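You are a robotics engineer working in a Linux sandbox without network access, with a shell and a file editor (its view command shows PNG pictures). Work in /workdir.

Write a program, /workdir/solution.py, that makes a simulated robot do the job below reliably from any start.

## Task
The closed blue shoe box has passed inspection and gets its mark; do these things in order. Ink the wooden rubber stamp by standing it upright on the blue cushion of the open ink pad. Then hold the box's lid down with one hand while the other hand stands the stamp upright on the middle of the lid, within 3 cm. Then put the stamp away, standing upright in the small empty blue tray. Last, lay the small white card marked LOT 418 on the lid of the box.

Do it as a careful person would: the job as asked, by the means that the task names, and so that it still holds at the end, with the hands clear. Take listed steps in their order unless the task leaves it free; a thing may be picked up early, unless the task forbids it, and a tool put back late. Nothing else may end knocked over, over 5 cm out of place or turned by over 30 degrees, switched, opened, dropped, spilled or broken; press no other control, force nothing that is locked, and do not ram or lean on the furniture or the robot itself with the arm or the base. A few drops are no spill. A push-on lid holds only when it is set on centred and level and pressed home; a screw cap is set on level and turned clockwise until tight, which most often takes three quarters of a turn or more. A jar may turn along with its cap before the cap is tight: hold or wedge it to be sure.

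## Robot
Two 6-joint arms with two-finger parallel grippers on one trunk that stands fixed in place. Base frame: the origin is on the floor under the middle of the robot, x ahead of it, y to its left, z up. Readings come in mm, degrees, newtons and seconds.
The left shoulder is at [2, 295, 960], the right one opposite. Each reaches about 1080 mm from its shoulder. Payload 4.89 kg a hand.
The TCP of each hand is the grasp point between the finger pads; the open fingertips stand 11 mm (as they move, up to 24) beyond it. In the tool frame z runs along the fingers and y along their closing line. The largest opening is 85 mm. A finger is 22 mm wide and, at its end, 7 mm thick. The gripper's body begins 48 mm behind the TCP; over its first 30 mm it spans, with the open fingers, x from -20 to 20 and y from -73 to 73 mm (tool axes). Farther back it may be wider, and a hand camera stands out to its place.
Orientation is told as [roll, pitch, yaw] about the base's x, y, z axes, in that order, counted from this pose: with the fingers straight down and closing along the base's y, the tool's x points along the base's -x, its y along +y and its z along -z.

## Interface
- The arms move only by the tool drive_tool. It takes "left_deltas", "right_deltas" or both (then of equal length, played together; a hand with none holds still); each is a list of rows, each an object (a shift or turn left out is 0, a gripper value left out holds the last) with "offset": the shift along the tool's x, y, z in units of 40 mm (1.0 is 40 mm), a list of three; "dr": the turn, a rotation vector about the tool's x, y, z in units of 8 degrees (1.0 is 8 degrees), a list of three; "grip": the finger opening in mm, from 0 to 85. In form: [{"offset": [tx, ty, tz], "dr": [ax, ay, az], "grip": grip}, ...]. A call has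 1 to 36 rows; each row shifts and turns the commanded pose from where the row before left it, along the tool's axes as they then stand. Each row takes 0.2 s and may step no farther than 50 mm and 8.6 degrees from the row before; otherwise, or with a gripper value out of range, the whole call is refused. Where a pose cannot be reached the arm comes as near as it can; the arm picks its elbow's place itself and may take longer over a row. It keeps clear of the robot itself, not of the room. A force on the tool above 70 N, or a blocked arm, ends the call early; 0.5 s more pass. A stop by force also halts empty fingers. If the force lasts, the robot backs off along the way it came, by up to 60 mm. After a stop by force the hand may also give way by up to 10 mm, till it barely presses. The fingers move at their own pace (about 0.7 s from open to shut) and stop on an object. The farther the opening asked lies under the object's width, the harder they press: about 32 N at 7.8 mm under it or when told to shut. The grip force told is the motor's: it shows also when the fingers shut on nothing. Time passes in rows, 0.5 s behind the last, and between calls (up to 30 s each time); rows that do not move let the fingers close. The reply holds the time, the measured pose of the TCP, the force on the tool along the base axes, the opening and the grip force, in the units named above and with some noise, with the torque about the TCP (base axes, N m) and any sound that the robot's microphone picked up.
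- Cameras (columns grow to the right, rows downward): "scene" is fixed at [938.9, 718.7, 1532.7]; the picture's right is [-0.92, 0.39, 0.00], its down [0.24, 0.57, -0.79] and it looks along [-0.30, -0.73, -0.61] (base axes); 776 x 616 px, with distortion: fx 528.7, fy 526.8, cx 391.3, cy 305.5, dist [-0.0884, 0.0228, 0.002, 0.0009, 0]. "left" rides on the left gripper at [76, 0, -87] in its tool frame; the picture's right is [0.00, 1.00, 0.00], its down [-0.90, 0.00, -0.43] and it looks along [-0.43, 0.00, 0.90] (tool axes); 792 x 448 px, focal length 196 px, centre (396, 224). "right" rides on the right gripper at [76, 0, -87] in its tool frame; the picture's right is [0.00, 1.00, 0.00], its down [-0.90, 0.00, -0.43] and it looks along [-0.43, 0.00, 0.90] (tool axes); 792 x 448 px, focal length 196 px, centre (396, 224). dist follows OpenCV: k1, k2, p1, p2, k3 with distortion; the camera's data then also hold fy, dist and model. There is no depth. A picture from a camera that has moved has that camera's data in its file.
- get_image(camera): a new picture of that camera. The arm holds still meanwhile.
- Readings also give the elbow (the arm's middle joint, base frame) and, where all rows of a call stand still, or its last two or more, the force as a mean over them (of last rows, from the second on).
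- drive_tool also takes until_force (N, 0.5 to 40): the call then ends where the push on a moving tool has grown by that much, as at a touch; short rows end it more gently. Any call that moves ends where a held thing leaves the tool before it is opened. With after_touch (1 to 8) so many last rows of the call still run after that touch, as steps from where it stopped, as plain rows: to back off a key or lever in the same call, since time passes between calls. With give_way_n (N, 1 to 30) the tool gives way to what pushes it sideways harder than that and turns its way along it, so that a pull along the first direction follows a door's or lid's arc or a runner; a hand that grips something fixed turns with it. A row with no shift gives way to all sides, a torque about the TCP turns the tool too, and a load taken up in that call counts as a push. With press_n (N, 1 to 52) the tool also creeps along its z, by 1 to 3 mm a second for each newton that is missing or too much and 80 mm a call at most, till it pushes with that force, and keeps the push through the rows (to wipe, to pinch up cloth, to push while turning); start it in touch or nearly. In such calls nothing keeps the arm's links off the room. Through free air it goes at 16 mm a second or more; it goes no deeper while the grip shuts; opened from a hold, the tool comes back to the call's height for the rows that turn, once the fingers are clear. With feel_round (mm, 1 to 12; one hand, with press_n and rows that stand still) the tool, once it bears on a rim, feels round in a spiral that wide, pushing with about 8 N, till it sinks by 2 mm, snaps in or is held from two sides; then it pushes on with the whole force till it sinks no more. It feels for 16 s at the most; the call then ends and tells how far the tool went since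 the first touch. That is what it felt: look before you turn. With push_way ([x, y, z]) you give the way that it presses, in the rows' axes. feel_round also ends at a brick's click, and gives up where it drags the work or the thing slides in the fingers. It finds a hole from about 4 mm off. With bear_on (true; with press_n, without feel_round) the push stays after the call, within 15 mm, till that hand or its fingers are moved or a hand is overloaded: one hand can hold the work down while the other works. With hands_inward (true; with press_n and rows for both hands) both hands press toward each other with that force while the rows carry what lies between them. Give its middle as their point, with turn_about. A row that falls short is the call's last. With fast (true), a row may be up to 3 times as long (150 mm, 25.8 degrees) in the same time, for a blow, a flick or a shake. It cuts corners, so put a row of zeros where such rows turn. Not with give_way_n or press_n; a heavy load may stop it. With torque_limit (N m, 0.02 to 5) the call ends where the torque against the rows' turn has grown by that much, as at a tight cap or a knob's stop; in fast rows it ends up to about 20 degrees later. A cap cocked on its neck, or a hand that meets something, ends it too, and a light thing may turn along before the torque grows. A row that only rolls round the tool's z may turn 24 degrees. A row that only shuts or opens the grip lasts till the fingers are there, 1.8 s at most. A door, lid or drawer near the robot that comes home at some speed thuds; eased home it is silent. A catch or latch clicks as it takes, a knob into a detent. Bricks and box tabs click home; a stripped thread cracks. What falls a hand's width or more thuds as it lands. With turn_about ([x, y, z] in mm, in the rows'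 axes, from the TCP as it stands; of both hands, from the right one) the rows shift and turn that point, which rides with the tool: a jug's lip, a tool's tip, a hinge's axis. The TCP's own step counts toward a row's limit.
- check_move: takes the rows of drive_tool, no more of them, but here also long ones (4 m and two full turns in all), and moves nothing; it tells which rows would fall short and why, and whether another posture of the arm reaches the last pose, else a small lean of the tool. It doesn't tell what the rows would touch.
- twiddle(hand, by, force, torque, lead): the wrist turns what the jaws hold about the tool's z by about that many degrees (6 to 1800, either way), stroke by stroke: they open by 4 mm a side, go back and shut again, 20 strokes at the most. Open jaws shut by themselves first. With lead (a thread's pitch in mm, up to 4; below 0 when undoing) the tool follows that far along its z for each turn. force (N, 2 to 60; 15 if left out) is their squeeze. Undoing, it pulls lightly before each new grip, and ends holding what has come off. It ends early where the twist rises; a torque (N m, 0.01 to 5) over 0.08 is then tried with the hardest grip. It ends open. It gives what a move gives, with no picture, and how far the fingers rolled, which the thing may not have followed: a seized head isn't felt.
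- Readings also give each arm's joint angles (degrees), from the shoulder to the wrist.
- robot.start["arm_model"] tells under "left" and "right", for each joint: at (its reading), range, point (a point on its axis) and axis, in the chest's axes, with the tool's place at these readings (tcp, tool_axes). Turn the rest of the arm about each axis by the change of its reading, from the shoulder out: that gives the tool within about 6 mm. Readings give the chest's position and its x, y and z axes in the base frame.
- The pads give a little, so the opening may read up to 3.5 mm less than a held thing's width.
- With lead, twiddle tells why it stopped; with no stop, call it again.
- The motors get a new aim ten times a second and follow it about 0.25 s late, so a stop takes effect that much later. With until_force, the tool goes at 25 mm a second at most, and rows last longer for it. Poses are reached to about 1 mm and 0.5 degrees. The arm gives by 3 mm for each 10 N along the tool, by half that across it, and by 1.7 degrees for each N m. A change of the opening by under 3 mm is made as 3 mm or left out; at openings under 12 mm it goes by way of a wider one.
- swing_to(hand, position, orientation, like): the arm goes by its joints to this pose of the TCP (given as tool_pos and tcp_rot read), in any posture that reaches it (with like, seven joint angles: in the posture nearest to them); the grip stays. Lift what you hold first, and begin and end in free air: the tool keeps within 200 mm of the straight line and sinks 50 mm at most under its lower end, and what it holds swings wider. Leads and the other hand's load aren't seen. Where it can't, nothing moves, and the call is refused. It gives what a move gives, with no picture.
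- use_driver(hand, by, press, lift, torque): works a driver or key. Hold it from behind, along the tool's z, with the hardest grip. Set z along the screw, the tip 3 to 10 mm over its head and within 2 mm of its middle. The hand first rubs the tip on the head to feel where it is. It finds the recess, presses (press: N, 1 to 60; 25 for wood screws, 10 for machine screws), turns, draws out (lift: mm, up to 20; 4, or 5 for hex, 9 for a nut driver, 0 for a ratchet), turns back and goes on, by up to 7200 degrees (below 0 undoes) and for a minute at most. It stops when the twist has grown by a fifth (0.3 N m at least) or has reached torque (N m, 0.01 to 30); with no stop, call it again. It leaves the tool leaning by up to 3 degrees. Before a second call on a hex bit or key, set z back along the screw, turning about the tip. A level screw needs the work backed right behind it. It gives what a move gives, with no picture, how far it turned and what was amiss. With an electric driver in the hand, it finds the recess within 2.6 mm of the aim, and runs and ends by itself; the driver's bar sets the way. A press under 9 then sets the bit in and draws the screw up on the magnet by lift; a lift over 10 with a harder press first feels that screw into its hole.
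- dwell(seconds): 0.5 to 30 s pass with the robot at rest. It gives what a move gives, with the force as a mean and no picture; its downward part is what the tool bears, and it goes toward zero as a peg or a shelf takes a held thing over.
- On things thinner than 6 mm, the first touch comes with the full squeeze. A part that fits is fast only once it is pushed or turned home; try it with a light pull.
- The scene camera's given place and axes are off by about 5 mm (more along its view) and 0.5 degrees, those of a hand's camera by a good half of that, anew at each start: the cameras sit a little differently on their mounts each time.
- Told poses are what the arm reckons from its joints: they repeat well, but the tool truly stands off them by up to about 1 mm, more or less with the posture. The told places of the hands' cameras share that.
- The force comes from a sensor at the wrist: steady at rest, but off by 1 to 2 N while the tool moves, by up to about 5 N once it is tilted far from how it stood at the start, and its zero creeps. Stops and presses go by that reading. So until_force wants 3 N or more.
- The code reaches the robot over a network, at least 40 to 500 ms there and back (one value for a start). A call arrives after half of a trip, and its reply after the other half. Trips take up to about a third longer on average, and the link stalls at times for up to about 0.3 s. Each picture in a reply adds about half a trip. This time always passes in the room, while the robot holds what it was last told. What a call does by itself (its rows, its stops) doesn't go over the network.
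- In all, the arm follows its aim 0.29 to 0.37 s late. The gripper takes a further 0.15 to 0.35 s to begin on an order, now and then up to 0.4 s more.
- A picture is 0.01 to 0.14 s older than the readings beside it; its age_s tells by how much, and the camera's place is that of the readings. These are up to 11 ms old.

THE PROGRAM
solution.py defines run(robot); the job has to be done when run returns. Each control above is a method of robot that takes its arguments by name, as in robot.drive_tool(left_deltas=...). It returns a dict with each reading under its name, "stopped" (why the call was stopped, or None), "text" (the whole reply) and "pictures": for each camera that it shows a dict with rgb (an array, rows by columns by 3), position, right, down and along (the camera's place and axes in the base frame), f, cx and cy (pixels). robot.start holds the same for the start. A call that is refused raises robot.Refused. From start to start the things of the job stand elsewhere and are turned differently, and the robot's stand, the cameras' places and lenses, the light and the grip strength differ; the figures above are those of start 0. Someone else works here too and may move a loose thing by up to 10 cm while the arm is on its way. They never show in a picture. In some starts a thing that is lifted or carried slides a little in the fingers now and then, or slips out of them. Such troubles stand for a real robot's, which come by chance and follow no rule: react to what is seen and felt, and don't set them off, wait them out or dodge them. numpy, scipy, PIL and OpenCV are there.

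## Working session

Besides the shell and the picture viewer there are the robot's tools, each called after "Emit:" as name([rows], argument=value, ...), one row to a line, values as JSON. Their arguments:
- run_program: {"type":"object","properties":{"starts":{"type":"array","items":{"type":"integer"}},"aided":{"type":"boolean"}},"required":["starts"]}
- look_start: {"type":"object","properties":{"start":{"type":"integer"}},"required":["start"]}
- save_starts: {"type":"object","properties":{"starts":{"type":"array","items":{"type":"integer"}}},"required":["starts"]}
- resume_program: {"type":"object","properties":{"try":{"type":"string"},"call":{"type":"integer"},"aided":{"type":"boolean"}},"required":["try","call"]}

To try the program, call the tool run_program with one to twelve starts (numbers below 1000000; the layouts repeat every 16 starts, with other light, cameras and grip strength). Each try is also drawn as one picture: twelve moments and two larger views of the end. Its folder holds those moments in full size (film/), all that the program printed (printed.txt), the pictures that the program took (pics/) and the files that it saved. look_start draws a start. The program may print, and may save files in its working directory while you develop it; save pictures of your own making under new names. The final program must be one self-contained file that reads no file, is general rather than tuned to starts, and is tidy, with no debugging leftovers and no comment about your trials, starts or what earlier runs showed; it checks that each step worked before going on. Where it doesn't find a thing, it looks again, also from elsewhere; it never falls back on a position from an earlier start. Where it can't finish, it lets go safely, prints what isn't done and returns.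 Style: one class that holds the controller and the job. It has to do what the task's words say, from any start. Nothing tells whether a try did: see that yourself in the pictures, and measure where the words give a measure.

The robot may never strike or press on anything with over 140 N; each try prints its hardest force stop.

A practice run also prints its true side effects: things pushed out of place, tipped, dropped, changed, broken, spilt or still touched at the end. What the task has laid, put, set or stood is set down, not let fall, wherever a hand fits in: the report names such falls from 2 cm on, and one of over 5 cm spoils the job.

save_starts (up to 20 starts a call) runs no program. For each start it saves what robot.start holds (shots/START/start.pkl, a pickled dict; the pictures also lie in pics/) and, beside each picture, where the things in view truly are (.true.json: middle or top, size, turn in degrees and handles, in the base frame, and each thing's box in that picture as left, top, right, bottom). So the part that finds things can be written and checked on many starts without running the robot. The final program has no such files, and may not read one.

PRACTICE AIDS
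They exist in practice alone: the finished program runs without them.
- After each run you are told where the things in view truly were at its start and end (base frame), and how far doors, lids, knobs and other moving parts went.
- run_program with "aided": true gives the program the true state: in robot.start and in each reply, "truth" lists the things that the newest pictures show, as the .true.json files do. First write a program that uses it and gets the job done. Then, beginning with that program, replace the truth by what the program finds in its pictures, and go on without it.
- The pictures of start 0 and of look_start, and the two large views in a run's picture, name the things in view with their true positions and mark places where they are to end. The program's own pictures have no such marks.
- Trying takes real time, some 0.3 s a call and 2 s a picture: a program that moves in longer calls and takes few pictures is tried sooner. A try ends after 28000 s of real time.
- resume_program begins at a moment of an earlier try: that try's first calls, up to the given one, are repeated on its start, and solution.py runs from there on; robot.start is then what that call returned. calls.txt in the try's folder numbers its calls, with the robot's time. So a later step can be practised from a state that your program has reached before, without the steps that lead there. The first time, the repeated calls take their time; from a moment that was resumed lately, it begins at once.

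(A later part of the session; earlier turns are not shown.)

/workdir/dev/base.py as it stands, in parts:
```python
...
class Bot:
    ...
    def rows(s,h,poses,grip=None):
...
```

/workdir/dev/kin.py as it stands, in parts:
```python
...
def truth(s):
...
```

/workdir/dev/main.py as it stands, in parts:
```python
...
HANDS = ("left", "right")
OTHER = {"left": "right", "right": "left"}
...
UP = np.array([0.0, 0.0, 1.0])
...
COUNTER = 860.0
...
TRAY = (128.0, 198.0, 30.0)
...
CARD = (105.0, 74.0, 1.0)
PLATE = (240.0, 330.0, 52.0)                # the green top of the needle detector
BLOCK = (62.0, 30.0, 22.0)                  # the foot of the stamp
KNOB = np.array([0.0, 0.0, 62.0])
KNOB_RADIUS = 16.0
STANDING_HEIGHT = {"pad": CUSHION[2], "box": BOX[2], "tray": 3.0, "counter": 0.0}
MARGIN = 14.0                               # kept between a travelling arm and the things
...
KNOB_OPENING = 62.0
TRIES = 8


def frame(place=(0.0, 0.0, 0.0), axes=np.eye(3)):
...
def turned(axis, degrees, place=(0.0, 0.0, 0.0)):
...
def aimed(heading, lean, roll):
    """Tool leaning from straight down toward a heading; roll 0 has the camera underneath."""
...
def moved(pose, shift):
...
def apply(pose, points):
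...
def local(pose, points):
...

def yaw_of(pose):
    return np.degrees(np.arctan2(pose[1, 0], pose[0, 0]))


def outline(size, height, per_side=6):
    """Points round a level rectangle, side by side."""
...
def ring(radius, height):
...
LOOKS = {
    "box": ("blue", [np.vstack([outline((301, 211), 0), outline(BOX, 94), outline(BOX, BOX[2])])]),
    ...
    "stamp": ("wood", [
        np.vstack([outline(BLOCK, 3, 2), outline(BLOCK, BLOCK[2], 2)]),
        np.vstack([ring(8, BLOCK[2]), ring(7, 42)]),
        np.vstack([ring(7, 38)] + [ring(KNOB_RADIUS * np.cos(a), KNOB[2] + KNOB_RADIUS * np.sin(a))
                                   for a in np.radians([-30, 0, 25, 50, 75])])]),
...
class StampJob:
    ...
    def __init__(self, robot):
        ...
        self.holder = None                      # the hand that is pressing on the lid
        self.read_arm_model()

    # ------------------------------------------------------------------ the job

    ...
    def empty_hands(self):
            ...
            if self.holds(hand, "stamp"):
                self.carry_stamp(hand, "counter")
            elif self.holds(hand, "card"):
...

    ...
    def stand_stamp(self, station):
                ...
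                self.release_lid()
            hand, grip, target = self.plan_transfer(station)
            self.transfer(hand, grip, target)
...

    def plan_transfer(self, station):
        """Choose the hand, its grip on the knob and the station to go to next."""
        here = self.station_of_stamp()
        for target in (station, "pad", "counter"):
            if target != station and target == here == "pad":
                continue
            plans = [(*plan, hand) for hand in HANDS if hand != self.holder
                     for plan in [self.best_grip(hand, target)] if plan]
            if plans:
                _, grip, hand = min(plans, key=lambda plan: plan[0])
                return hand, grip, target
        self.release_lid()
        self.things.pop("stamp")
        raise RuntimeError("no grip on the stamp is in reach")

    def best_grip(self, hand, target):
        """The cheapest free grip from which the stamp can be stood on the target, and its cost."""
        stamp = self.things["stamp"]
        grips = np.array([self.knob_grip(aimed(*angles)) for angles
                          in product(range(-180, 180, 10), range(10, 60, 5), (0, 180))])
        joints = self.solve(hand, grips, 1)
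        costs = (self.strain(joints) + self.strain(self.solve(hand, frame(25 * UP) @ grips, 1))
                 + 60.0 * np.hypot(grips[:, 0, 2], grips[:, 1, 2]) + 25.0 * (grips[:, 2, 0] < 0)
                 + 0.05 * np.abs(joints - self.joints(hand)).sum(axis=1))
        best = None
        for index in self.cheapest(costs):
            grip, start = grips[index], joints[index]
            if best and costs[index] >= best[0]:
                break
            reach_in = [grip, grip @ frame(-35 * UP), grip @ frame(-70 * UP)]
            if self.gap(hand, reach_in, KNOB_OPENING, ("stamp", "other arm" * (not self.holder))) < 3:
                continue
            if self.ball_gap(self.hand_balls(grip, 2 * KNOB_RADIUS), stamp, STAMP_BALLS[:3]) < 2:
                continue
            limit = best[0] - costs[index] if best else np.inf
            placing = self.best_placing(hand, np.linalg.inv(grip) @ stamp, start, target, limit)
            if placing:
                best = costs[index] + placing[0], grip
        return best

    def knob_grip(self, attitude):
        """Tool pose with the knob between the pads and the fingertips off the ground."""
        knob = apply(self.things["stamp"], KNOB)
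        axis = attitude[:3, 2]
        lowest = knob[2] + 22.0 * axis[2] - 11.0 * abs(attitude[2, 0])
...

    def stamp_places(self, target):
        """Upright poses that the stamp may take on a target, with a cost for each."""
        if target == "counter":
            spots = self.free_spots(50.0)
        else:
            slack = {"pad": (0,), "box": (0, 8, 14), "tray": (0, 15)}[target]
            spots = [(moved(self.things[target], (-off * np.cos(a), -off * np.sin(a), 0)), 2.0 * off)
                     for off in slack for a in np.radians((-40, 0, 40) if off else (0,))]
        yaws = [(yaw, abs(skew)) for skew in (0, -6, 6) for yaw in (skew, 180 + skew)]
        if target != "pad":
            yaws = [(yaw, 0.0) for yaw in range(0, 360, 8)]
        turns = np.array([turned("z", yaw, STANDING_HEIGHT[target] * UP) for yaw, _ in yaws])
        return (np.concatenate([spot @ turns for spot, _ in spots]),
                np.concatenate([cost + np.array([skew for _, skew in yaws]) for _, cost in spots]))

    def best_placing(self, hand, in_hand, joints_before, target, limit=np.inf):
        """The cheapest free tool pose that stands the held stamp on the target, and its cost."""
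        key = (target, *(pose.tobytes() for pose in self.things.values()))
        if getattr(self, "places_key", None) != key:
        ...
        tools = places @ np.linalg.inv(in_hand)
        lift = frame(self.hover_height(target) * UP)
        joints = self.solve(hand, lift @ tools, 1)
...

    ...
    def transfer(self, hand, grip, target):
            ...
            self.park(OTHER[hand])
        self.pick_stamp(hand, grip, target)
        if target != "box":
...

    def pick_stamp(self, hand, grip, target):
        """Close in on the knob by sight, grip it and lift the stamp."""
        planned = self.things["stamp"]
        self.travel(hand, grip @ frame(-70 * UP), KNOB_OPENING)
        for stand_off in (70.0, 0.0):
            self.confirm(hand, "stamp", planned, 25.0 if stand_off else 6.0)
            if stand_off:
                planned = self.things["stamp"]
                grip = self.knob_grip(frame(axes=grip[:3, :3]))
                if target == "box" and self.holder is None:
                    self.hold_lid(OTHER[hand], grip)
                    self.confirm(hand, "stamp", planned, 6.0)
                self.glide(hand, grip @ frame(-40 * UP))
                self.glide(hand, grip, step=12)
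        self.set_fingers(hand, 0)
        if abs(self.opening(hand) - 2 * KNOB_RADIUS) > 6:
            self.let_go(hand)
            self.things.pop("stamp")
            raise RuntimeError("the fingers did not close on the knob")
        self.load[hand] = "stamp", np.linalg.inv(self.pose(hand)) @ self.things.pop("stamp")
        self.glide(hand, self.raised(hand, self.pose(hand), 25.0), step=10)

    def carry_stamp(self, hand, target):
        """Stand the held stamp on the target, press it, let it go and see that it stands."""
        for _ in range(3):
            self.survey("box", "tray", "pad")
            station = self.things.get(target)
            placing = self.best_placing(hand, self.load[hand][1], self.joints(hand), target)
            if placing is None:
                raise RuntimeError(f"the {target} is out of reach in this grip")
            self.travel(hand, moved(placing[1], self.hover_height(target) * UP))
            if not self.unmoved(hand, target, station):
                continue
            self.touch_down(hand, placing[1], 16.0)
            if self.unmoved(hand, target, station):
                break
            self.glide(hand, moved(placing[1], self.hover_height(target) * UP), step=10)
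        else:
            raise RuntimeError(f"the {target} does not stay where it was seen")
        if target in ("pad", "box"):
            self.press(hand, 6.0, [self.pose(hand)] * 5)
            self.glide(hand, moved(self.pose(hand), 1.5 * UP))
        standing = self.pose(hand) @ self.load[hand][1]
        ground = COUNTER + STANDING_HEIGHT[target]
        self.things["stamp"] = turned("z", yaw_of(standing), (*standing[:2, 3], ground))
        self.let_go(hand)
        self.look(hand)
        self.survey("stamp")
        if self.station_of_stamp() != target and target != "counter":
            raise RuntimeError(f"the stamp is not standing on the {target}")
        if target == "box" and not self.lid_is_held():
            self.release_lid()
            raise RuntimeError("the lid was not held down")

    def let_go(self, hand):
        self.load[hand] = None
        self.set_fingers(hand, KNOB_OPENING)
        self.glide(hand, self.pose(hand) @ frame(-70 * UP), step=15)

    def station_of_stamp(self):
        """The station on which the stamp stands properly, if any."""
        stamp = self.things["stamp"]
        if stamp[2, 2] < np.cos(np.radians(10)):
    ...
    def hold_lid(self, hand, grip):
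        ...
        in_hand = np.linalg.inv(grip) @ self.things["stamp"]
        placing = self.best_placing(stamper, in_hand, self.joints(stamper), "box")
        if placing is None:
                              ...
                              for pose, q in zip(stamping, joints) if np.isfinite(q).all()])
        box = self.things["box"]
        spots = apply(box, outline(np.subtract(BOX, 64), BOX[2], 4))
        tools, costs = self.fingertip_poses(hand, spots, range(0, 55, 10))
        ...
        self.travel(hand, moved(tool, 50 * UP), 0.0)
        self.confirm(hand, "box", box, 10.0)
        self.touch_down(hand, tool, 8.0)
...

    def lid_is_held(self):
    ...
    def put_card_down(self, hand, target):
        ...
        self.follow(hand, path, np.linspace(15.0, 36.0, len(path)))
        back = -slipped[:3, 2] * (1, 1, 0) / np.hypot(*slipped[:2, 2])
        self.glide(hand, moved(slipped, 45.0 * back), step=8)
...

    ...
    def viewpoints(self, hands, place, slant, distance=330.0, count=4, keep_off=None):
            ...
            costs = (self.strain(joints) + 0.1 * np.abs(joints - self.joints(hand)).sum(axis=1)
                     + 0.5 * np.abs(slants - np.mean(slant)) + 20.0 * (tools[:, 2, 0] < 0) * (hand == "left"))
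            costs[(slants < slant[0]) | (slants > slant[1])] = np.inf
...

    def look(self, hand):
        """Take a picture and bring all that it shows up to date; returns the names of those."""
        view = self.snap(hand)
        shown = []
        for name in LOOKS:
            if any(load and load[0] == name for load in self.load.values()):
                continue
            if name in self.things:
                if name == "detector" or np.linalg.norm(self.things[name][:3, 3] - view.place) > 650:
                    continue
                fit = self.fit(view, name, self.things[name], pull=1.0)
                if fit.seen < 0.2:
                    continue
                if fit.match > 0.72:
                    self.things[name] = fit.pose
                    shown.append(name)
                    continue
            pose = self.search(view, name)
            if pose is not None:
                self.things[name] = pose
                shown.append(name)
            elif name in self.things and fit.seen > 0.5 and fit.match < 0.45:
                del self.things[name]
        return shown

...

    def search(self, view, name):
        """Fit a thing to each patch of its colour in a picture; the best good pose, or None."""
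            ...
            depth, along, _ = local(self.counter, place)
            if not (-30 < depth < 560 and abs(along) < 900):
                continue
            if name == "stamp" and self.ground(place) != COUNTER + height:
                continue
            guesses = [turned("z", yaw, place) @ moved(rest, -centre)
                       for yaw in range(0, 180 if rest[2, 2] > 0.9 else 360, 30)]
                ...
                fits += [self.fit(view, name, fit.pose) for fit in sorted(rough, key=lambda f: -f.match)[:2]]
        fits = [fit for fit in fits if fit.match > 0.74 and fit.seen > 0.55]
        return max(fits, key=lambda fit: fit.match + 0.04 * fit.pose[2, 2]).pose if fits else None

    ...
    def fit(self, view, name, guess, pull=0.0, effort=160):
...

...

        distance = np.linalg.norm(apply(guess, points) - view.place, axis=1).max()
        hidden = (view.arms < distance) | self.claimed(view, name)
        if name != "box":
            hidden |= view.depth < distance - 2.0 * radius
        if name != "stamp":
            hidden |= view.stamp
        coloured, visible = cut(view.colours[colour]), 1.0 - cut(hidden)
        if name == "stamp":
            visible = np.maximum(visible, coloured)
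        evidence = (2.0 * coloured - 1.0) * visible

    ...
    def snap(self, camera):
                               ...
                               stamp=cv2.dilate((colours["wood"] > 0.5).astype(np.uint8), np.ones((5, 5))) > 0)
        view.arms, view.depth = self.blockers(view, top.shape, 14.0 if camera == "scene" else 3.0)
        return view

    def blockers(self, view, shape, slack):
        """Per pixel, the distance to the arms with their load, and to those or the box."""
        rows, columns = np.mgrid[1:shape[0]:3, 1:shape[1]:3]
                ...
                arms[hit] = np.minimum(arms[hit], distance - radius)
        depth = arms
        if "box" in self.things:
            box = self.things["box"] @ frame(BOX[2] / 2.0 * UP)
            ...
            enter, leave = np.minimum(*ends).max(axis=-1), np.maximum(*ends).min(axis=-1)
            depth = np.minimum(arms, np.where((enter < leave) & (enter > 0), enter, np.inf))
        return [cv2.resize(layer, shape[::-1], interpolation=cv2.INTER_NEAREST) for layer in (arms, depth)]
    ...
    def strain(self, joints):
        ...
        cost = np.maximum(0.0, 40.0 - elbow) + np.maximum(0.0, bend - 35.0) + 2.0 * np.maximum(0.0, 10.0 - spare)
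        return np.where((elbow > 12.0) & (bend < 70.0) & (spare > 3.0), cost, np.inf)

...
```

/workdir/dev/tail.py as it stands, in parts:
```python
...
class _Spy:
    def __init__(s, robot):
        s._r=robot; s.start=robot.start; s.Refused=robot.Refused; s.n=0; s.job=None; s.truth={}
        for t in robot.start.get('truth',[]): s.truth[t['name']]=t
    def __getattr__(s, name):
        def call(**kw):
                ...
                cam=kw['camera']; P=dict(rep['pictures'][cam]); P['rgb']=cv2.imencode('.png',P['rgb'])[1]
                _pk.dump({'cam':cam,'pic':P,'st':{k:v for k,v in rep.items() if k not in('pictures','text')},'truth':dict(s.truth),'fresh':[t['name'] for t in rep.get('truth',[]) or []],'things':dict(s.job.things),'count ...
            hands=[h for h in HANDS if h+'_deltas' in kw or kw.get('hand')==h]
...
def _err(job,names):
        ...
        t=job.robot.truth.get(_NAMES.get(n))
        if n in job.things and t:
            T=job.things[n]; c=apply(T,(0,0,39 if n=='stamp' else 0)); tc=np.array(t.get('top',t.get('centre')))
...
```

```bash
cd /workdir/dev; cat > ed.py <<'E'
class Ed:
    def __init__(s,f='/workdir/dev/main.py'): s.f=f; s.s=open(f).read()
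    def r(s,a,b):
        assert s.s.count(a)==1,(s.s.count(a),a[:80]); s.s=s.s.replace(a,b)
    def fn(s,name,new):
        """replace a whole method (with decorator if any)"""
        import re
        m=re.search(r'(    @staticmethod\n)?    def '+name+r'\(.*?(?=\n    (?:def |@static|# ---)|\n\n\ndef )',s.s,re.S); assert m,name
        s.s=s.s[:m.start()]+(new.strip('\n')+'\n' if new.strip() else '')+s.s[m.end()+(0 if new.strip() else 1):]
    def w(s): open(s.f,'w').write(s.s); compile(s.s,s.f,'exec')
E
cat > /tmp/e.py <<'E'
from ed import Ed
e=Ed()
e.r('PLATE = (240.0, 330.0, 52.0) ','PLATE = (226.0, 332.0, 52.0) ')
e.r('''        np.vstack([outline(BLOCK, 3, 2), outline(BLOCK, BLOCK[2], 2)]),
        np.vstack([ring(8, BLOCK[2]), ring(7, 42)]),
        np.vstack([ring(7, 38)] +''','''        np.vstack([outline((58, 28), 5, 2), outline((58, 28), 18, 2)]),
        np.vstack([ring(6, 18), ring(6, 42)]),
        np.vstack([ring(6, 38)] +''')
e.r('KNOB_RADIUS = 16.0','KNOB_RADIUS = 15.5')
e.r('TRIES = 8\n','MARGINAL = 1000.0                           # cost of a pose that leaves no room for corrections\nTRIES = 8\n')
e.r('''def yaw_of(pose):''','''def level(way):
    """The level unit vector along a direction."""
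    return np.append(way[:2], 0.0) / np.hypot(*way[:2])


def yaw_of(pose):''')
e.r('''        self.read_arm_model()

''','''        self.free_force = np.zeros(3)           # what that hand felt before it pressed
        self.read_arm_model()

''')
e.fn('plan_transfer','''
    def plan_transfer(self, station):
        """Choose the hand, its grip on the knob and the station to go to next."""
        here = self.station_of_stamp()
        for target in (station, "pad", "counter"):
            if target != station and target == here:
                continue
            plans = [(*plan, hand) for hand in HANDS if hand != self.holder
                     for plan in [self.best_grip(hand, target)] if plan]
            if plans:
                _, grip, hand = min(plans, key=lambda plan: plan[0])
                return hand, grip, target
        self.release_lid()
        place = self.things.pop("stamp")[:3, 3]
        next(self.viewpoints(self.free_hands(place), place, (0, 45), 260.0), None)
        raise RuntimeError("no grip on the stamp is in reach")
''')
e.fn('best_grip','''
    def best_grip(self, hand, target):
        """The cheapest free grip from which the stamp can be stood on the target, and its cost."""
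        stamp, places = self.things["stamp"], self.stamp_places(target)
        grips = np.array([self.knob_grip(aimed(*angles)) for angles
                          in product(range(-180, 180, 10), range(10, 60, 5), (0, 180))])
        joints = self.solve(hand, grips, 1)
        costs = (self.strain(joints) + self.strain(self.solve(hand, frame(25 * UP) @ grips, 1))
                 + 60.0 * np.hypot(grips[:, 0, 2], grips[:, 1, 2]) + 25.0 * (grips[:, 2, 0] < 0)
                 + 0.05 * np.abs(joints - self.joints(hand)).sum(axis=1))
        best, limit = None, MARGINAL
        for index in self.cheapest(costs):
            grip, cost = grips[index], costs[index]
            if cost >= limit:
                break
            reach_in = [grip @ frame(-back * UP) for back in (0, 35, 70)]
            if (self.gap(hand, reach_in, KNOB_OPENING, self.movable()) < 3
                    or self.ball_gap(self.hand_balls(grip, 2 * KNOB_RADIUS), stamp, STAMP_BALLS[:3]) < 2):
                continue
            placing = self.best_placing(hand, np.linalg.inv(grip) @ stamp, joints[index], places, limit - cost)
            if placing:
                limit = cost + placing[0]
                best = limit, grip
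        return best

    def movable(self):
        """What the plan for a grip need not keep clear of."""
        return ("stamp",) if self.holder else ("stamp", "other arm")
''')
e.fn('stamp_places','''
    def stamp_places(self, target):
        """Upright poses that the stamp may take on a target, their costs and the height to come from."""
        if target == "counter":
            spots = self.free_spots(50.0)
        else:
            slack = {"pad": (0,), "box": (0, 8, 14), "tray": (0, 15)}[target]
            spots = [(moved(self.things[target], (-off * np.cos(a), -off * np.sin(a), 0)), 2.0 * off)
                     for off in slack for a in np.radians((-40, 0, 40) if off else (0,))]
        yaws = [(yaw, abs(skew)) for skew in (0, -4, 4, -8, 8) for yaw in (skew, 180 + skew)]
        if target != "pad":
            yaws = [(yaw, 0.0) for yaw in range(0, 360, 8)]
        turns = np.array([turned("z", yaw, STANDING_HEIGHT[target] * UP) for yaw, _ in yaws])
        return SimpleNamespace(
            poses=np.concatenate([spot @ turns for spot, _ in spots]),
            costs=np.concatenate([cost + 3.0 * np.array([skew for _, skew in yaws]) for _, cost in spots]),
            lift=frame((TRAY[2] + 14.0 if target == "tray" else 24.0) * UP))
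''')
e.fn('best_placing','''
    def best_placing(self, hand, in_hand, joints_before, places, limit=np.inf):
        """The cheapest free tool pose that stands the held stamp on one of the places, and its cost."""
        tools = places.poses @ np.linalg.inv(in_hand)
        joints = self.solve(hand, places.lift @ tools, 1)
        roll = np.abs(joints[:, 5] - joints_before[5])
        costs = (places.costs + self.strain(joints) + self.strain(self.solve(hand, tools, 1))
                 + 0.1 * roll + MARGINAL * (roll > 185))
        best = None
        for index in self.cheapest(costs)[:40]:
            tool, cost = tools[index], costs[index]
            if cost >= limit:
                break
            gap = self.gap(hand, [tool, places.lift @ tool, tool @ frame(-70 * UP)], KNOB_OPENING, self.movable())
            cost += np.inf if gap < 2 else MARGINAL if gap < 10 else 2.0 * max(0.0, 25.0 - gap)
            if cost < limit:
                best, limit = (cost, tool), cost
        return best
''')
e.fn('hover_height','')
e.fn('pick_stamp','''
    def pick_stamp(self, hand, grip, target):
        """Close in on the knob by sight, grip it and lift the stamp."""
        self.travel(hand, grip @ frame(-70 * UP), KNOB_OPENING)
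        self.confirm(hand, "stamp", 25.0)
        grip = self.knob_grip(frame(axes=grip[:3, :3]))
        if target == "box" and self.holder is None:
            planned = self.things["stamp"]
            self.hold_lid(OTHER[hand], grip)
            self.things["stamp"] = planned
            self.confirm(hand, "stamp", 6.0)
        self.glide(hand, grip @ frame(-40 * UP))
        self.glide(hand, grip, step=12)
        self.confirm(hand, "stamp", 6.0)
        self.set_fingers(hand, 0)
        stamp = self.things.pop("stamp")
        if abs(self.opening(hand) - 2 * KNOB_RADIUS) > 6:
            self.let_go(hand)
            raise RuntimeError("the fingers did not close on the knob")
        centring = local(self.pose(hand), apply(stamp, KNOB))[1]
        self.load[hand] = "stamp", frame((0, -centring, 0)) @ np.linalg.inv(self.pose(hand)) @ stamp
        self.glide(hand, self.raised(hand, self.pose(hand), 25.0), step=10)
''')
e.fn('carry_stamp','''
    def carry_stamp(self, hand, target):
        """Stand the held stamp on the target, press it, let it go and see that it stands."""
        for _ in range(4):
            self.survey("box", "tray", "pad")
            station, places = self.things.get(target), self.stamp_places(target)
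            placing = self.best_placing(hand, self.load[hand][1], self.joints(hand), places)
            if placing is None:
                raise RuntimeError(f"the {target} is out of reach in this grip")
            tool, hover = placing[1], places.lift @ placing[1]
            aside = moved(hover, 30.0 * UP - 70.0 * level(tool[:3, 0]))
            peek = target == "pad" and self.gap(hand, [aside], self.opening(hand)) > MARGIN
            self.travel(hand, aside if peek else hover)
            if not self.unmoved(hand, target, station, 15.0):
                continue
            if target != "counter":
                tool = moved(tool, self.things[target][:3, 3] - station[:3, 3])
                station, hover = self.things[target], places.lift @ tool
            self.travel(hand, hover)
            self.touch_down(hand, tool, 16.0)
            if self.unmoved(hand, target, station, 8.0):
                break
            self.glide(hand, hover, step=10)
        else:
            raise RuntimeError(f"the {target} does not stay where it was seen")
        if target in ("pad", "box"):
            self.press(hand, 6.0, [self.pose(hand)] * 5)
        standing = self.pose(hand) @ self.load[hand][1]
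        ground = COUNTER + STANDING_HEIGHT[target]
        self.things["stamp"] = turned("z", yaw_of(standing), (*standing[:2, 3], ground))
        self.let_go(hand)
        if "stamp" not in self.look(hand):
            self.things.pop("stamp", None)
        self.survey("box", "tray", "pad", "stamp")
        if self.station_of_stamp() != target and target != "counter":
            raise RuntimeError(f"the stamp is not standing on the {target}")
        if target == "box" and not self.lid_is_held():
            self.release_lid()
            raise RuntimeError("the lid was not held down")
''')
e.r('placing = self.best_placing(stamper, in_hand, self.joints(stamper), "box")','placing = self.best_placing(stamper, in_hand, self.joints(stamper), self.stamp_places("box"))')
e.r('''        self.confirm(hand, "box", box, 10.0)''','''        self.confirm(hand, "box", 12.0)''')
e.r('''        box = self.things["box"]
        spots = apply(box, outline''','''        spots = apply(self.things["box"], outline''')
e.r('''            if self.unmoved(hand, target, station):
                break
        else:
            raise RuntimeError(f"the {target} does not stay where it was seen")
        self.feel''','''            if self.unmoved(hand, target, station, 15.0):
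                break
        else:
            raise RuntimeError(f"the {target} does not stay where it was seen")
        self.feel''')
e.r("back = -slipped[:3, 2] * (1, 1, 0) / np.hypot(*slipped[:2, 2])","back = -level(slipped[:3, 2])")
e.r('''                     + 0.5 * np.abs(slants - np.mean(slant)) +''','''                     + 40.0 * np.abs(tools[:, :3, 1] @ self.counter[:3, 0])
                     + 0.5 * np.abs(slants - np.mean(slant)) +''')
e.fn('look','''
    def look(self, hand):
        """Take a picture and bring all that it shows up to date; returns the names of those."""
        view = self.snap(hand)
        held = [load[0] for load in self.load.values() if load]
        return [name for name in LOOKS if name not in held and self.track(view, name)]

    def track(self, view, name):
        """Find a thing where it was, else near by, else anywhere; forget it if its place is empty."""
        known = self.things.get(name)
        if known is None:
            pose = self.search(view, name)
        elif name == "detector" or np.linalg.norm(known[:3, 3] - view.place) > 650:
            return False
        else:
            fit = self.fit(view, name, known, pull=1.0)
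            pose = fit.pose if fit.seen > 0.25 and fit.match > GOOD_MATCH else self.search(view, name, known)
            if pose is None and fit.seen > 0.5 and fit.match < 0.5:
                del self.things[name]
                pose = self.search(view, name)
        if pose is not None:
            self.things[name] = pose
        return pose is not None
''')
e.r('MARGINAL = 1000.0 ','GOOD_MATCH = 0.78                           # overlap of a silhouette with its colour in a picture\nMARGINAL = 1000.0 ')
e.fn('unmoved','''
    def unmoved(self, hand, name, pose, slack):
        """Look whether a station is still where it was."""
        if name == "counter":
            return True
        self.look(hand)
        return name in self.things and self.displacement(name, pose) < slack
''')
e.fn('confirm','''
    def confirm(self, hand, name, slack):
        """Give the attempt up unless a thing is seen where it was."""
        pose = self.things[name]
        if name not in self.look(hand):
            self.things.pop(name, None)
        if name not in self.things or self.displacement(name, pose) > slack:
            raise RuntimeError(f"the {name} is not where it was seen")
''')
e.r('def search(self, view, name):','def search(self, view, name, near=None):')
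e.r('''            if not (-30 < depth < 560 and abs(along) < 900):
                continue
''','''            if not (-30 < depth < 560 and abs(along) < 900):
                continue
            if near is not None and np.linalg.norm(place[:2] - near[:2, 3]) > 150:
                continue
''')
e.r('fits = [fit for fit in fits if fit.match > 0.74 and fit.seen > 0.55]','fits = [fit for fit in fits if fit.match > GOOD_MATCH and fit.seen > 0.55]')
e.r('''        hidden = (view.arms < distance) | self.claimed(view, name)
        if name != "box":
            hidden |= view.depth < distance - 2.0 * radius
        if name != "stamp":
            hidden |= view.stamp
        coloured, visible = cut(view.colours[colour]), 1.0 - cut(hidden)
        if name == "stamp":
            visible = np.maximum(visible, coloured)
''','''        coloured = cut(view.colours[colour])
        visible = 1.0 - cut((view.arms < distance) | (view.stamp & (name != "stamp")))
        if name in ("stamp", "pad"):
            visible = np.maximum(visible, coloured)
        if name != "box":
            visible *= 1.0 - cut((view.box < distance - 2.0 * radius) | self.claimed(view, name))
''')
e.r('''        view.arms, view.depth = self.blockers(view, top.shape, 14.0 if camera == "scene" else 3.0)
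''','''        view.arms, view.box = self.blockers(view, top.shape, 14.0 if camera == "scene" else 3.0)
        view.depth = np.minimum(view.arms, view.box)
''')
e.r('"""Per pixel, the distance to the arms with their load, and to those or the box."""','"""Per pixel, the distance to the arms with their load, and that to the box."""')
e.r('''        depth = arms
        if "box" in''','''        depth = np.full(rows.shape, np.inf)
        if "box" in''')
e.r('depth = np.minimum(arms, np.where((enter < leave) & (enter > 0), enter, np.inf))','depth = np.where((enter < leave) & (enter > 0), enter, np.inf)')
e.r('''        return np.where((elbow > 12.0) & (bend < 70.0) & (spare > 3.0), cost, np.inf)''','''        cost = cost + MARGINAL * ((elbow < 16.0) | (bend > 66.0) | (spare < 5.0))
        return np.where((elbow > 8.0) & (bend < 75.0), cost, np.inf)''')
e.w()
t=Ed('/workdir/dev/tail.py')
t.r("'st':{k:v for k,v in rep.items() if k not in('pictures','text')}","'st':{k:v for k,v in s.job.readings.items() if k.startswith(('left','right'))}")
t.s=t.s.replace("s.truth[t['name']]=t","s.truth[t['name']+('*' if t['name'] in('ink pad','sachet tray') and 'top' not in t else '')]=t")
t.r("""        if n in job.things and t:""","""        if n in job.things and t and n=='tray': t=dict(t,yaw=t['yaw']+90*(t['size'][0]<t['size'][1])+90)
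        if n in job.things and t:""")
t.w()
E
./py /tmp/e.py; grep -n "hover_height\|places_key" main.py
```

```text
(no output)
```

```bash
cd /workdir/dev; cat > /tmp/a.py <<'E'
from off import *
import main
main.GOOD_MATCH=0.5
for s in range(16):
    j,t=job_start(s); j.survey(); out=[]
    L=t['box lid']; j.things['box']=turned('z',L['yaw'],(*L['centre'][:2],860))
    for cam in ('left','right','scene'):
        v=j.snap(cam); rec=[]; f=j.fit
        def fit(*a,**k):
            r=f(*a,**k); 
            if k.get('effort') is None: rec.append(r)
            return r
        j.fit=fit; T=j.search(v,'stamp'); j.fit=f
        tc=np.array(t['rubber stamp']['centre'])
        good=[r for r in rec if np.linalg.norm(apply(r.pose,(0,0,39))-tc)<30 and r.pose[2,2]>.9 and r.seen>.55]
        ly=[r for r in rec if np.linalg.norm(apply(r.pose,(0,0,39))-tc)<100 and r.pose[2,2]<.9 and r.seen>.55]
        bad=[r for r in rec if np.linalg.norm(apply(r.pose,(0,0,39))-tc)>=100 and r.seen>.55]
        m=lambda l: f'{max(r.match for r in l):.2f}' if l else ' -- '
        out.append(f'{cam[0]} true {m(good)} lying {m(ly)} other {m(bad)}')
    print(s,' | '.join(out))
E
time ./py /tmp/a.py
```

```text
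0 l true 0.88 lying 0.79 other 0.74 | r true  --  lying  --  other 0.82 | s true 0.94 lying 0.77 other 0.76
1 l true 0.89 lying 0.80 other  --  | r true 0.94 lying 0.81 other  --  | s true 0.92 lying 0.89 other 0.73
2 l true 0.90 lying 0.82 other 0.77 | r true 0.92 lying 0.82 other  --  | s true 0.81 lying 0.75 other 0.73
3 l true 0.87 lying 0.77 other  --  | r true 0.91 lying 0.77 other  --  | s true 0.91 lying 0.80 other 0.77
4 l true 0.91 lying 0.86 other 0.76 | r true 0.89 lying 0.79 other 0.57 | s true 0.94 lying 0.86 other 0.70
5 l true 0.88 lying 0.80 other 0.92 | r true 0.94 lying 0.82 other  --  | s true 0.93 lying 0.75 other 0.68
6 l true 0.91 lying 0.81 other 0.76 | r true 0.91 lying 0.86 other 0.62 | s true 0.90 lying 0.79 other 0.80
7 l true 0.89 lying 0.81 other 0.69 | r true 0.91 lying 0.79 other 0.59 | s true 0.91 lying 0.79 other 0.79
8 l true 0.89 lying 0.78 other  --  | r true 0.88 lying 0.74 other  --  | s true 0.90 lying 0.70 other 0.81
9 l true 0.91 lying 0.82 other 0.74 | r true  --  lying  --  other 0.73 | s true 0.86 lying 0.77 other 0.69
10 l true 0.90 lying 0.78 other 0.68 | r true 0.82 lying 0.69 other  --  | s true 0.84 lying 0.80 other 0.76
11 l true 0.90 lying 0.79 other  --  | r true 0.89 lying 0.76 other 0.75 | s true 0.91 lying 0.82 other 0.77
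12 l true 0.90 lying 0.81 other  --  | r true 0.86 lying 0.72 other 0.65 | s true 0.93 lying 0.74 other 0.75
13 l true 0.88 lying 0.82 other 0.68 | r true 0.94 lying 0.82 other 0.77 | s true 0.79 lying 0.77 other 0.76
14 l true  --  lying  --  other  --  | r true  --  lying  --  other 0.65 | s true 0.89 lying 0.73 other 0.83
15 l true 0.91 lying 0.81 other  --  | r true 0.90 lying 0.77 other 0.72 | s true 0.91 lying 0.72 other 0.75
real	0m26.895s
user	0m26.484s
sys	0m0.356s
```

```bash
cd /workdir/dev; cat > /tmp/a.py <<'E'
from off import *
import main
main.GOOD_MATCH=0.5
ims=[]
for s,cam in ((5,'left'),(0,'right')):
    j,t=job_start(s); j.survey(); out=[]
    L=t['box lid']; j.things['box']=turned('z',L['yaw'],(*L['centre'][:2],860))
    v=j.snap(cam); T=j.search(v,'stamp'); r=j.fit(v,'stamp',T); print(T.round(1),r.match,r.seen); j.things['stamp']=T
    rgb=j.robot.pics[cam]['rgb']; c=np.int32(j.project(v,T[:3,3])); 
    f=lambda im: cv2.resize(cv2.copyMakeBorder(im,60,60,60,60,0)[c[1]:c[1]+120,c[0]:c[0]+120],None,fx=4,fy=4,interpolation=cv2.INTER_CUBIC)
    ims.append(np.hstack([f(rgb),f(overlay(j,v,rgb)),f(colours(v))]))
save(np.vstack(ims))
E
./py /tmp/a.py
```

```text
[[  1.    0.    0.  806. ]
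 [ -0.    1.    0.  167.3]
 [  0.    0.    1.  860. ]
 [  0.    0.    0.    1. ]] 0.8803868 1.0
[[-1.000e-01  1.000e+00  0.000e+00  9.059e+02]
 [-1.000e+00 -1.000e-01  0.000e+00 -2.743e+02]
 [ 0.000e+00  0.000e+00  1.000e+00  9.900e+02]
 [ 0.000e+00  0.000e+00  0.000e+00  1.000e+00]] 0.8152951 0.5595418369602949
```

View /tmp/m.png

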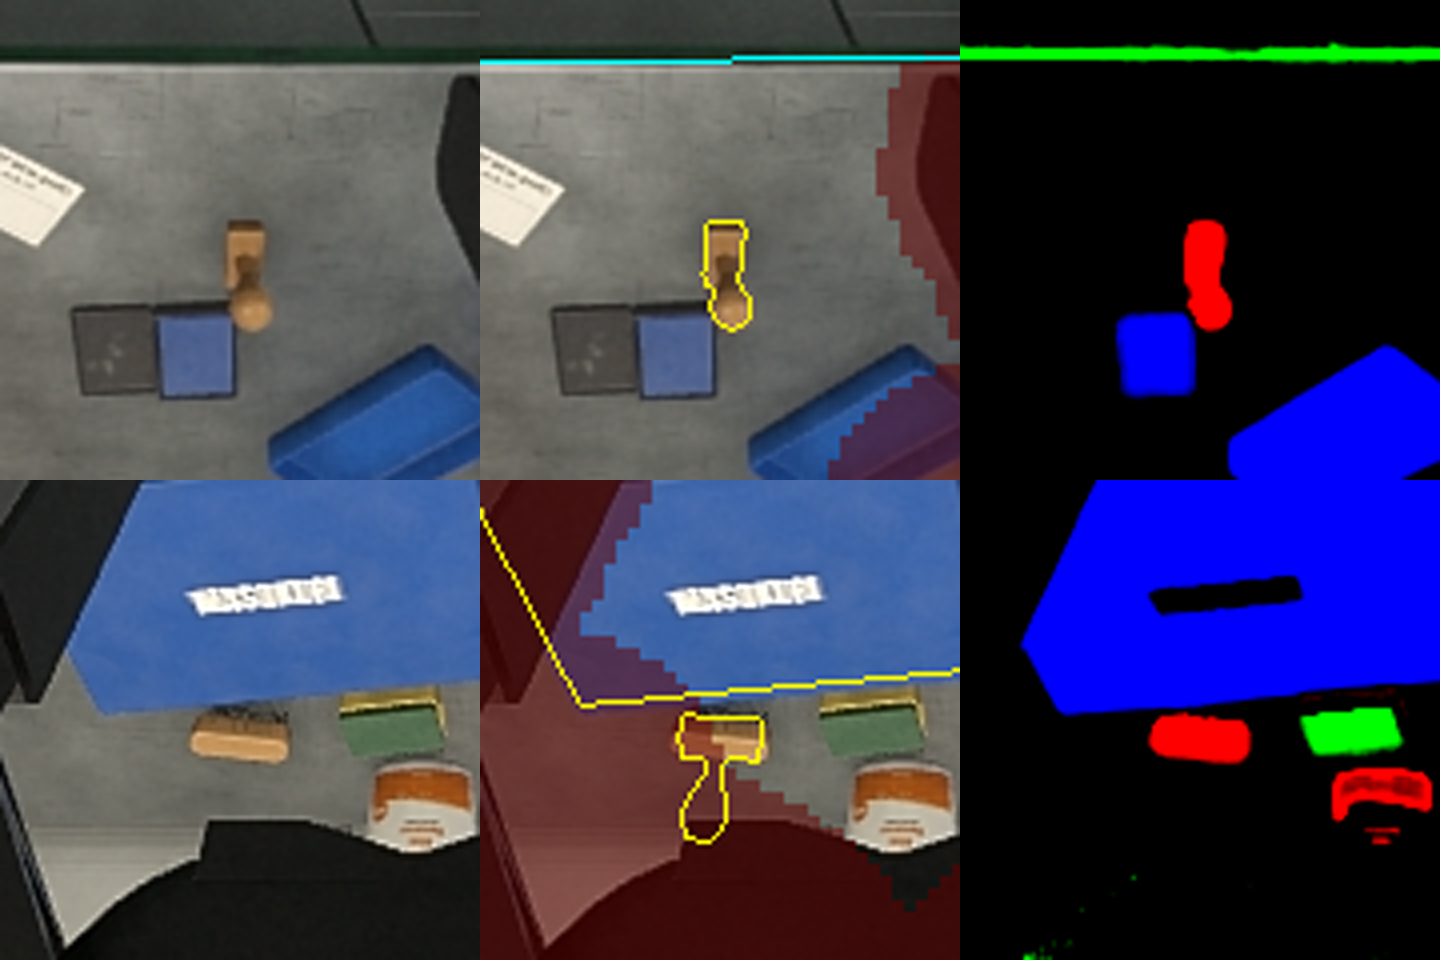

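```bash
cd /workdir/dev; cat > /tmp/e.py <<'E'
from ed import Ed
e=Ed()
e.r('fits = [fit for fit in fits if fit.match > GOOD_MATCH and fit.seen > 0.55]','fits = [fit for fit in fits if fit.match > GOOD_MATCH and fit.seen > (0.85 if name == "stamp" else 0.55)]')
e.w()
E
./py /tmp/e.py; cat > build.sh <<'E'
#!/bin/bash
cat /workdir/dev/main.py /workdir/dev/tail.py > /workdir/solution.py
E
chmod +x build.sh; ./build.sh
```

```text
(no output)
```

Emit:
run_program(starts=[0], aided=true)

```text
start 0: the program ran to its end; ended at 291 s after 135 calls; force stops 0; side effects: none; picture: runs/005_start0/film.png
truly, at the start (base frame, mm): rubber stamp middle [894.0, 282.0, 899.0], turned 0.0 degrees; ink pad top [962.0, 57.0, 874.0], turned 36.0 degrees; box lid middle [755.0, -243.0, 972.0], turned 98.0 degrees; sachet tray top [709.0, 269.0, 863.0], turned -161.0 degrees; inspection card middle [702.0, -4.0, 860.0], turned -93.0 degrees
truly, at the end (base frame, mm): rubber stamp middle [709.0, 273.0, 903.0], turned 36.0 degrees; ink pad top [962.0, 57.0, 874.0], turned 36.0 degrees; box lid middle [755.0, -243.0, 972.0], turned 98.0 degrees; sachet tray top [709.0, 269.0, 863.0], turned -161.0 degrees; inspection card middle [749.0, -243.0, 990.0], turned -90.0 degrees; sachet tray middle [709.0, 269.0, 875.0], turned -71.0 degrees; shoe box middle [755.0, -243.0, 923.0], turned 98.0 degrees
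truly, parts that move: spray bottle trigger turns from 0 (shut) to 20 (open) degrees: -0 at the start, -0 to -0 on the way, -0 at the end; left bench cupboard door turns from 0 (shut) to 108 (open) degrees: 0 at the start, 0 to 0 on the way, 0 at the end
.8, 861.8] F[-1.8, -2.9, 3.3] o30.0 q[38, 40, 106, 56, -128, -90] stopped in row 17 (right hand): the force on the tool changed by as much as was asked; the commanded pose now lies on the row's line, as far along as 
#115 t245.5 pinch_card/glide  r 1r p[603.5, -14.7, 861.6] F[-1.6, -2.8, 2.7] o30.0 q[38, 40, 107, 56, -128, -90] 
#116 t247.4 pinch_card/set_fingers  r 2r p[603.5, -14.7, 861.6] F[-1.5, -2.9, 2.9] o0.3 q[38, 40, 107, 56, -128, -90] 
#117 t248.7 pinch_card/glide  r 2r p[603.4, -14.9, 869.6] F[-1.1, -2.7, 2.5] o0.3 q[38, 39, 107, 55, -128, -90] 
#118 t250.4 pinch_card/glide  r 4r p[616.9, -14.9, 885.1] F[-0.5, -2.7, 2.8] o0.3 q[37, 38, 105, 53, -127, -90] 
#119 t252.8 pinch_card/glide  r 7r p[641.1, -15.3, 947.7] F[-1.2, -2.5, 2.8] o0.3 q[35, 32, 102, 44, -125, -90] 
#120 t257.5 pinch_card/check_held_card/viewpoints  l 19r p[565.6, -15.0, 1151.5] F[-0.3, 1.0, -1.0] o0.0 q[35, 12, 87, 124, 107, 32] 
#121 tNone pinch_card/check_held_card left 
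#122 t261.6 put_card_down/park/travel  l 13r p[438.6, 299.5, 1209.2] F[0.1, -0.1, 0.1] o0.0 q[-2, -15, 93, 78, 90, -2] 
#123 t267.0 put_card_down/travel  r 22r p[724.5, -228.4, 1045.5] F[-0.9, -1.5, 2.7] o0.3 q[7, 19, 89, -8, -96, -87] 
#124 tNone put_card_down/unmoved/look right 
     look 0.1s box d(-6,-0,-0deg)
#125 t269.1 put_card_down/travel  r 3r p[715.2, -243.8, 1045.6] F[-1.0, -1.1, 1.9] o0.3 q[6, 17, 91, -8, -95, -87] 
#126 tNone put_card_down/unmoved/look right 
     look 0.1s box d(-5,-0,0deg)
#127 t272.0 put_card_down/feel  r 7r p[715.6, -243.7, 1026.8] F[-1.0, -1.9, 1.7] o0.3 q[5, 18, 93, -5, -95, -88] 
#128 t273.5 put_card_down/set_fingers  r 2r p[715.6, -243.7, 1026.9] F[-0.5, -1.8, 1.6] o12.0 q[5, 18, 93, -5, -95, -88] 
#129 t277.2 put_card_down  r 14r p[722.9, -244.2, 1027.6] F[-0.7, -0.7, 1.6] o36.1 q[5, 27, 74, -35, -93, -87] 
#130 t279.9 put_card_down/glide  r 9r p[678.2, -243.4, 1026.9] F[-0.2, -1.0, 0.9] o36.1 q[5, 21, 82, -32, -94, -86] 
#131 t282.2 put_card_down/glide  r 7r p[648.3, -244.1, 1087.1] F[-0.5, -0.7, 1.3] o36.1 q[6, 15, 81, -39, -94, -86] 
#132 tNone find_card/seen_by left 
#133 tNone find_card/seen_by right 
     find_card 0.3s card d(-2,-2,0deg) true[749.0, -243.0, 990.0] tilt0 up1.0 edge 627.1 0.0 over -83.2
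done: laying the card on the lid
#134 t285.7 clear_away/park/travel  r 6r p[539.8, -280.2, 1180.4] F[-0.6, -1.9, 2.4] o36.1 q[1, -14, 106, -18, -92, -90] 
#135 t290.3 clear_away/park  r 0r p[439.9, -299.6, 1209.7] F[0.1, -0.1, 0.6] o36.1 q[-2, -15, 93, 78, 90, -2]
```

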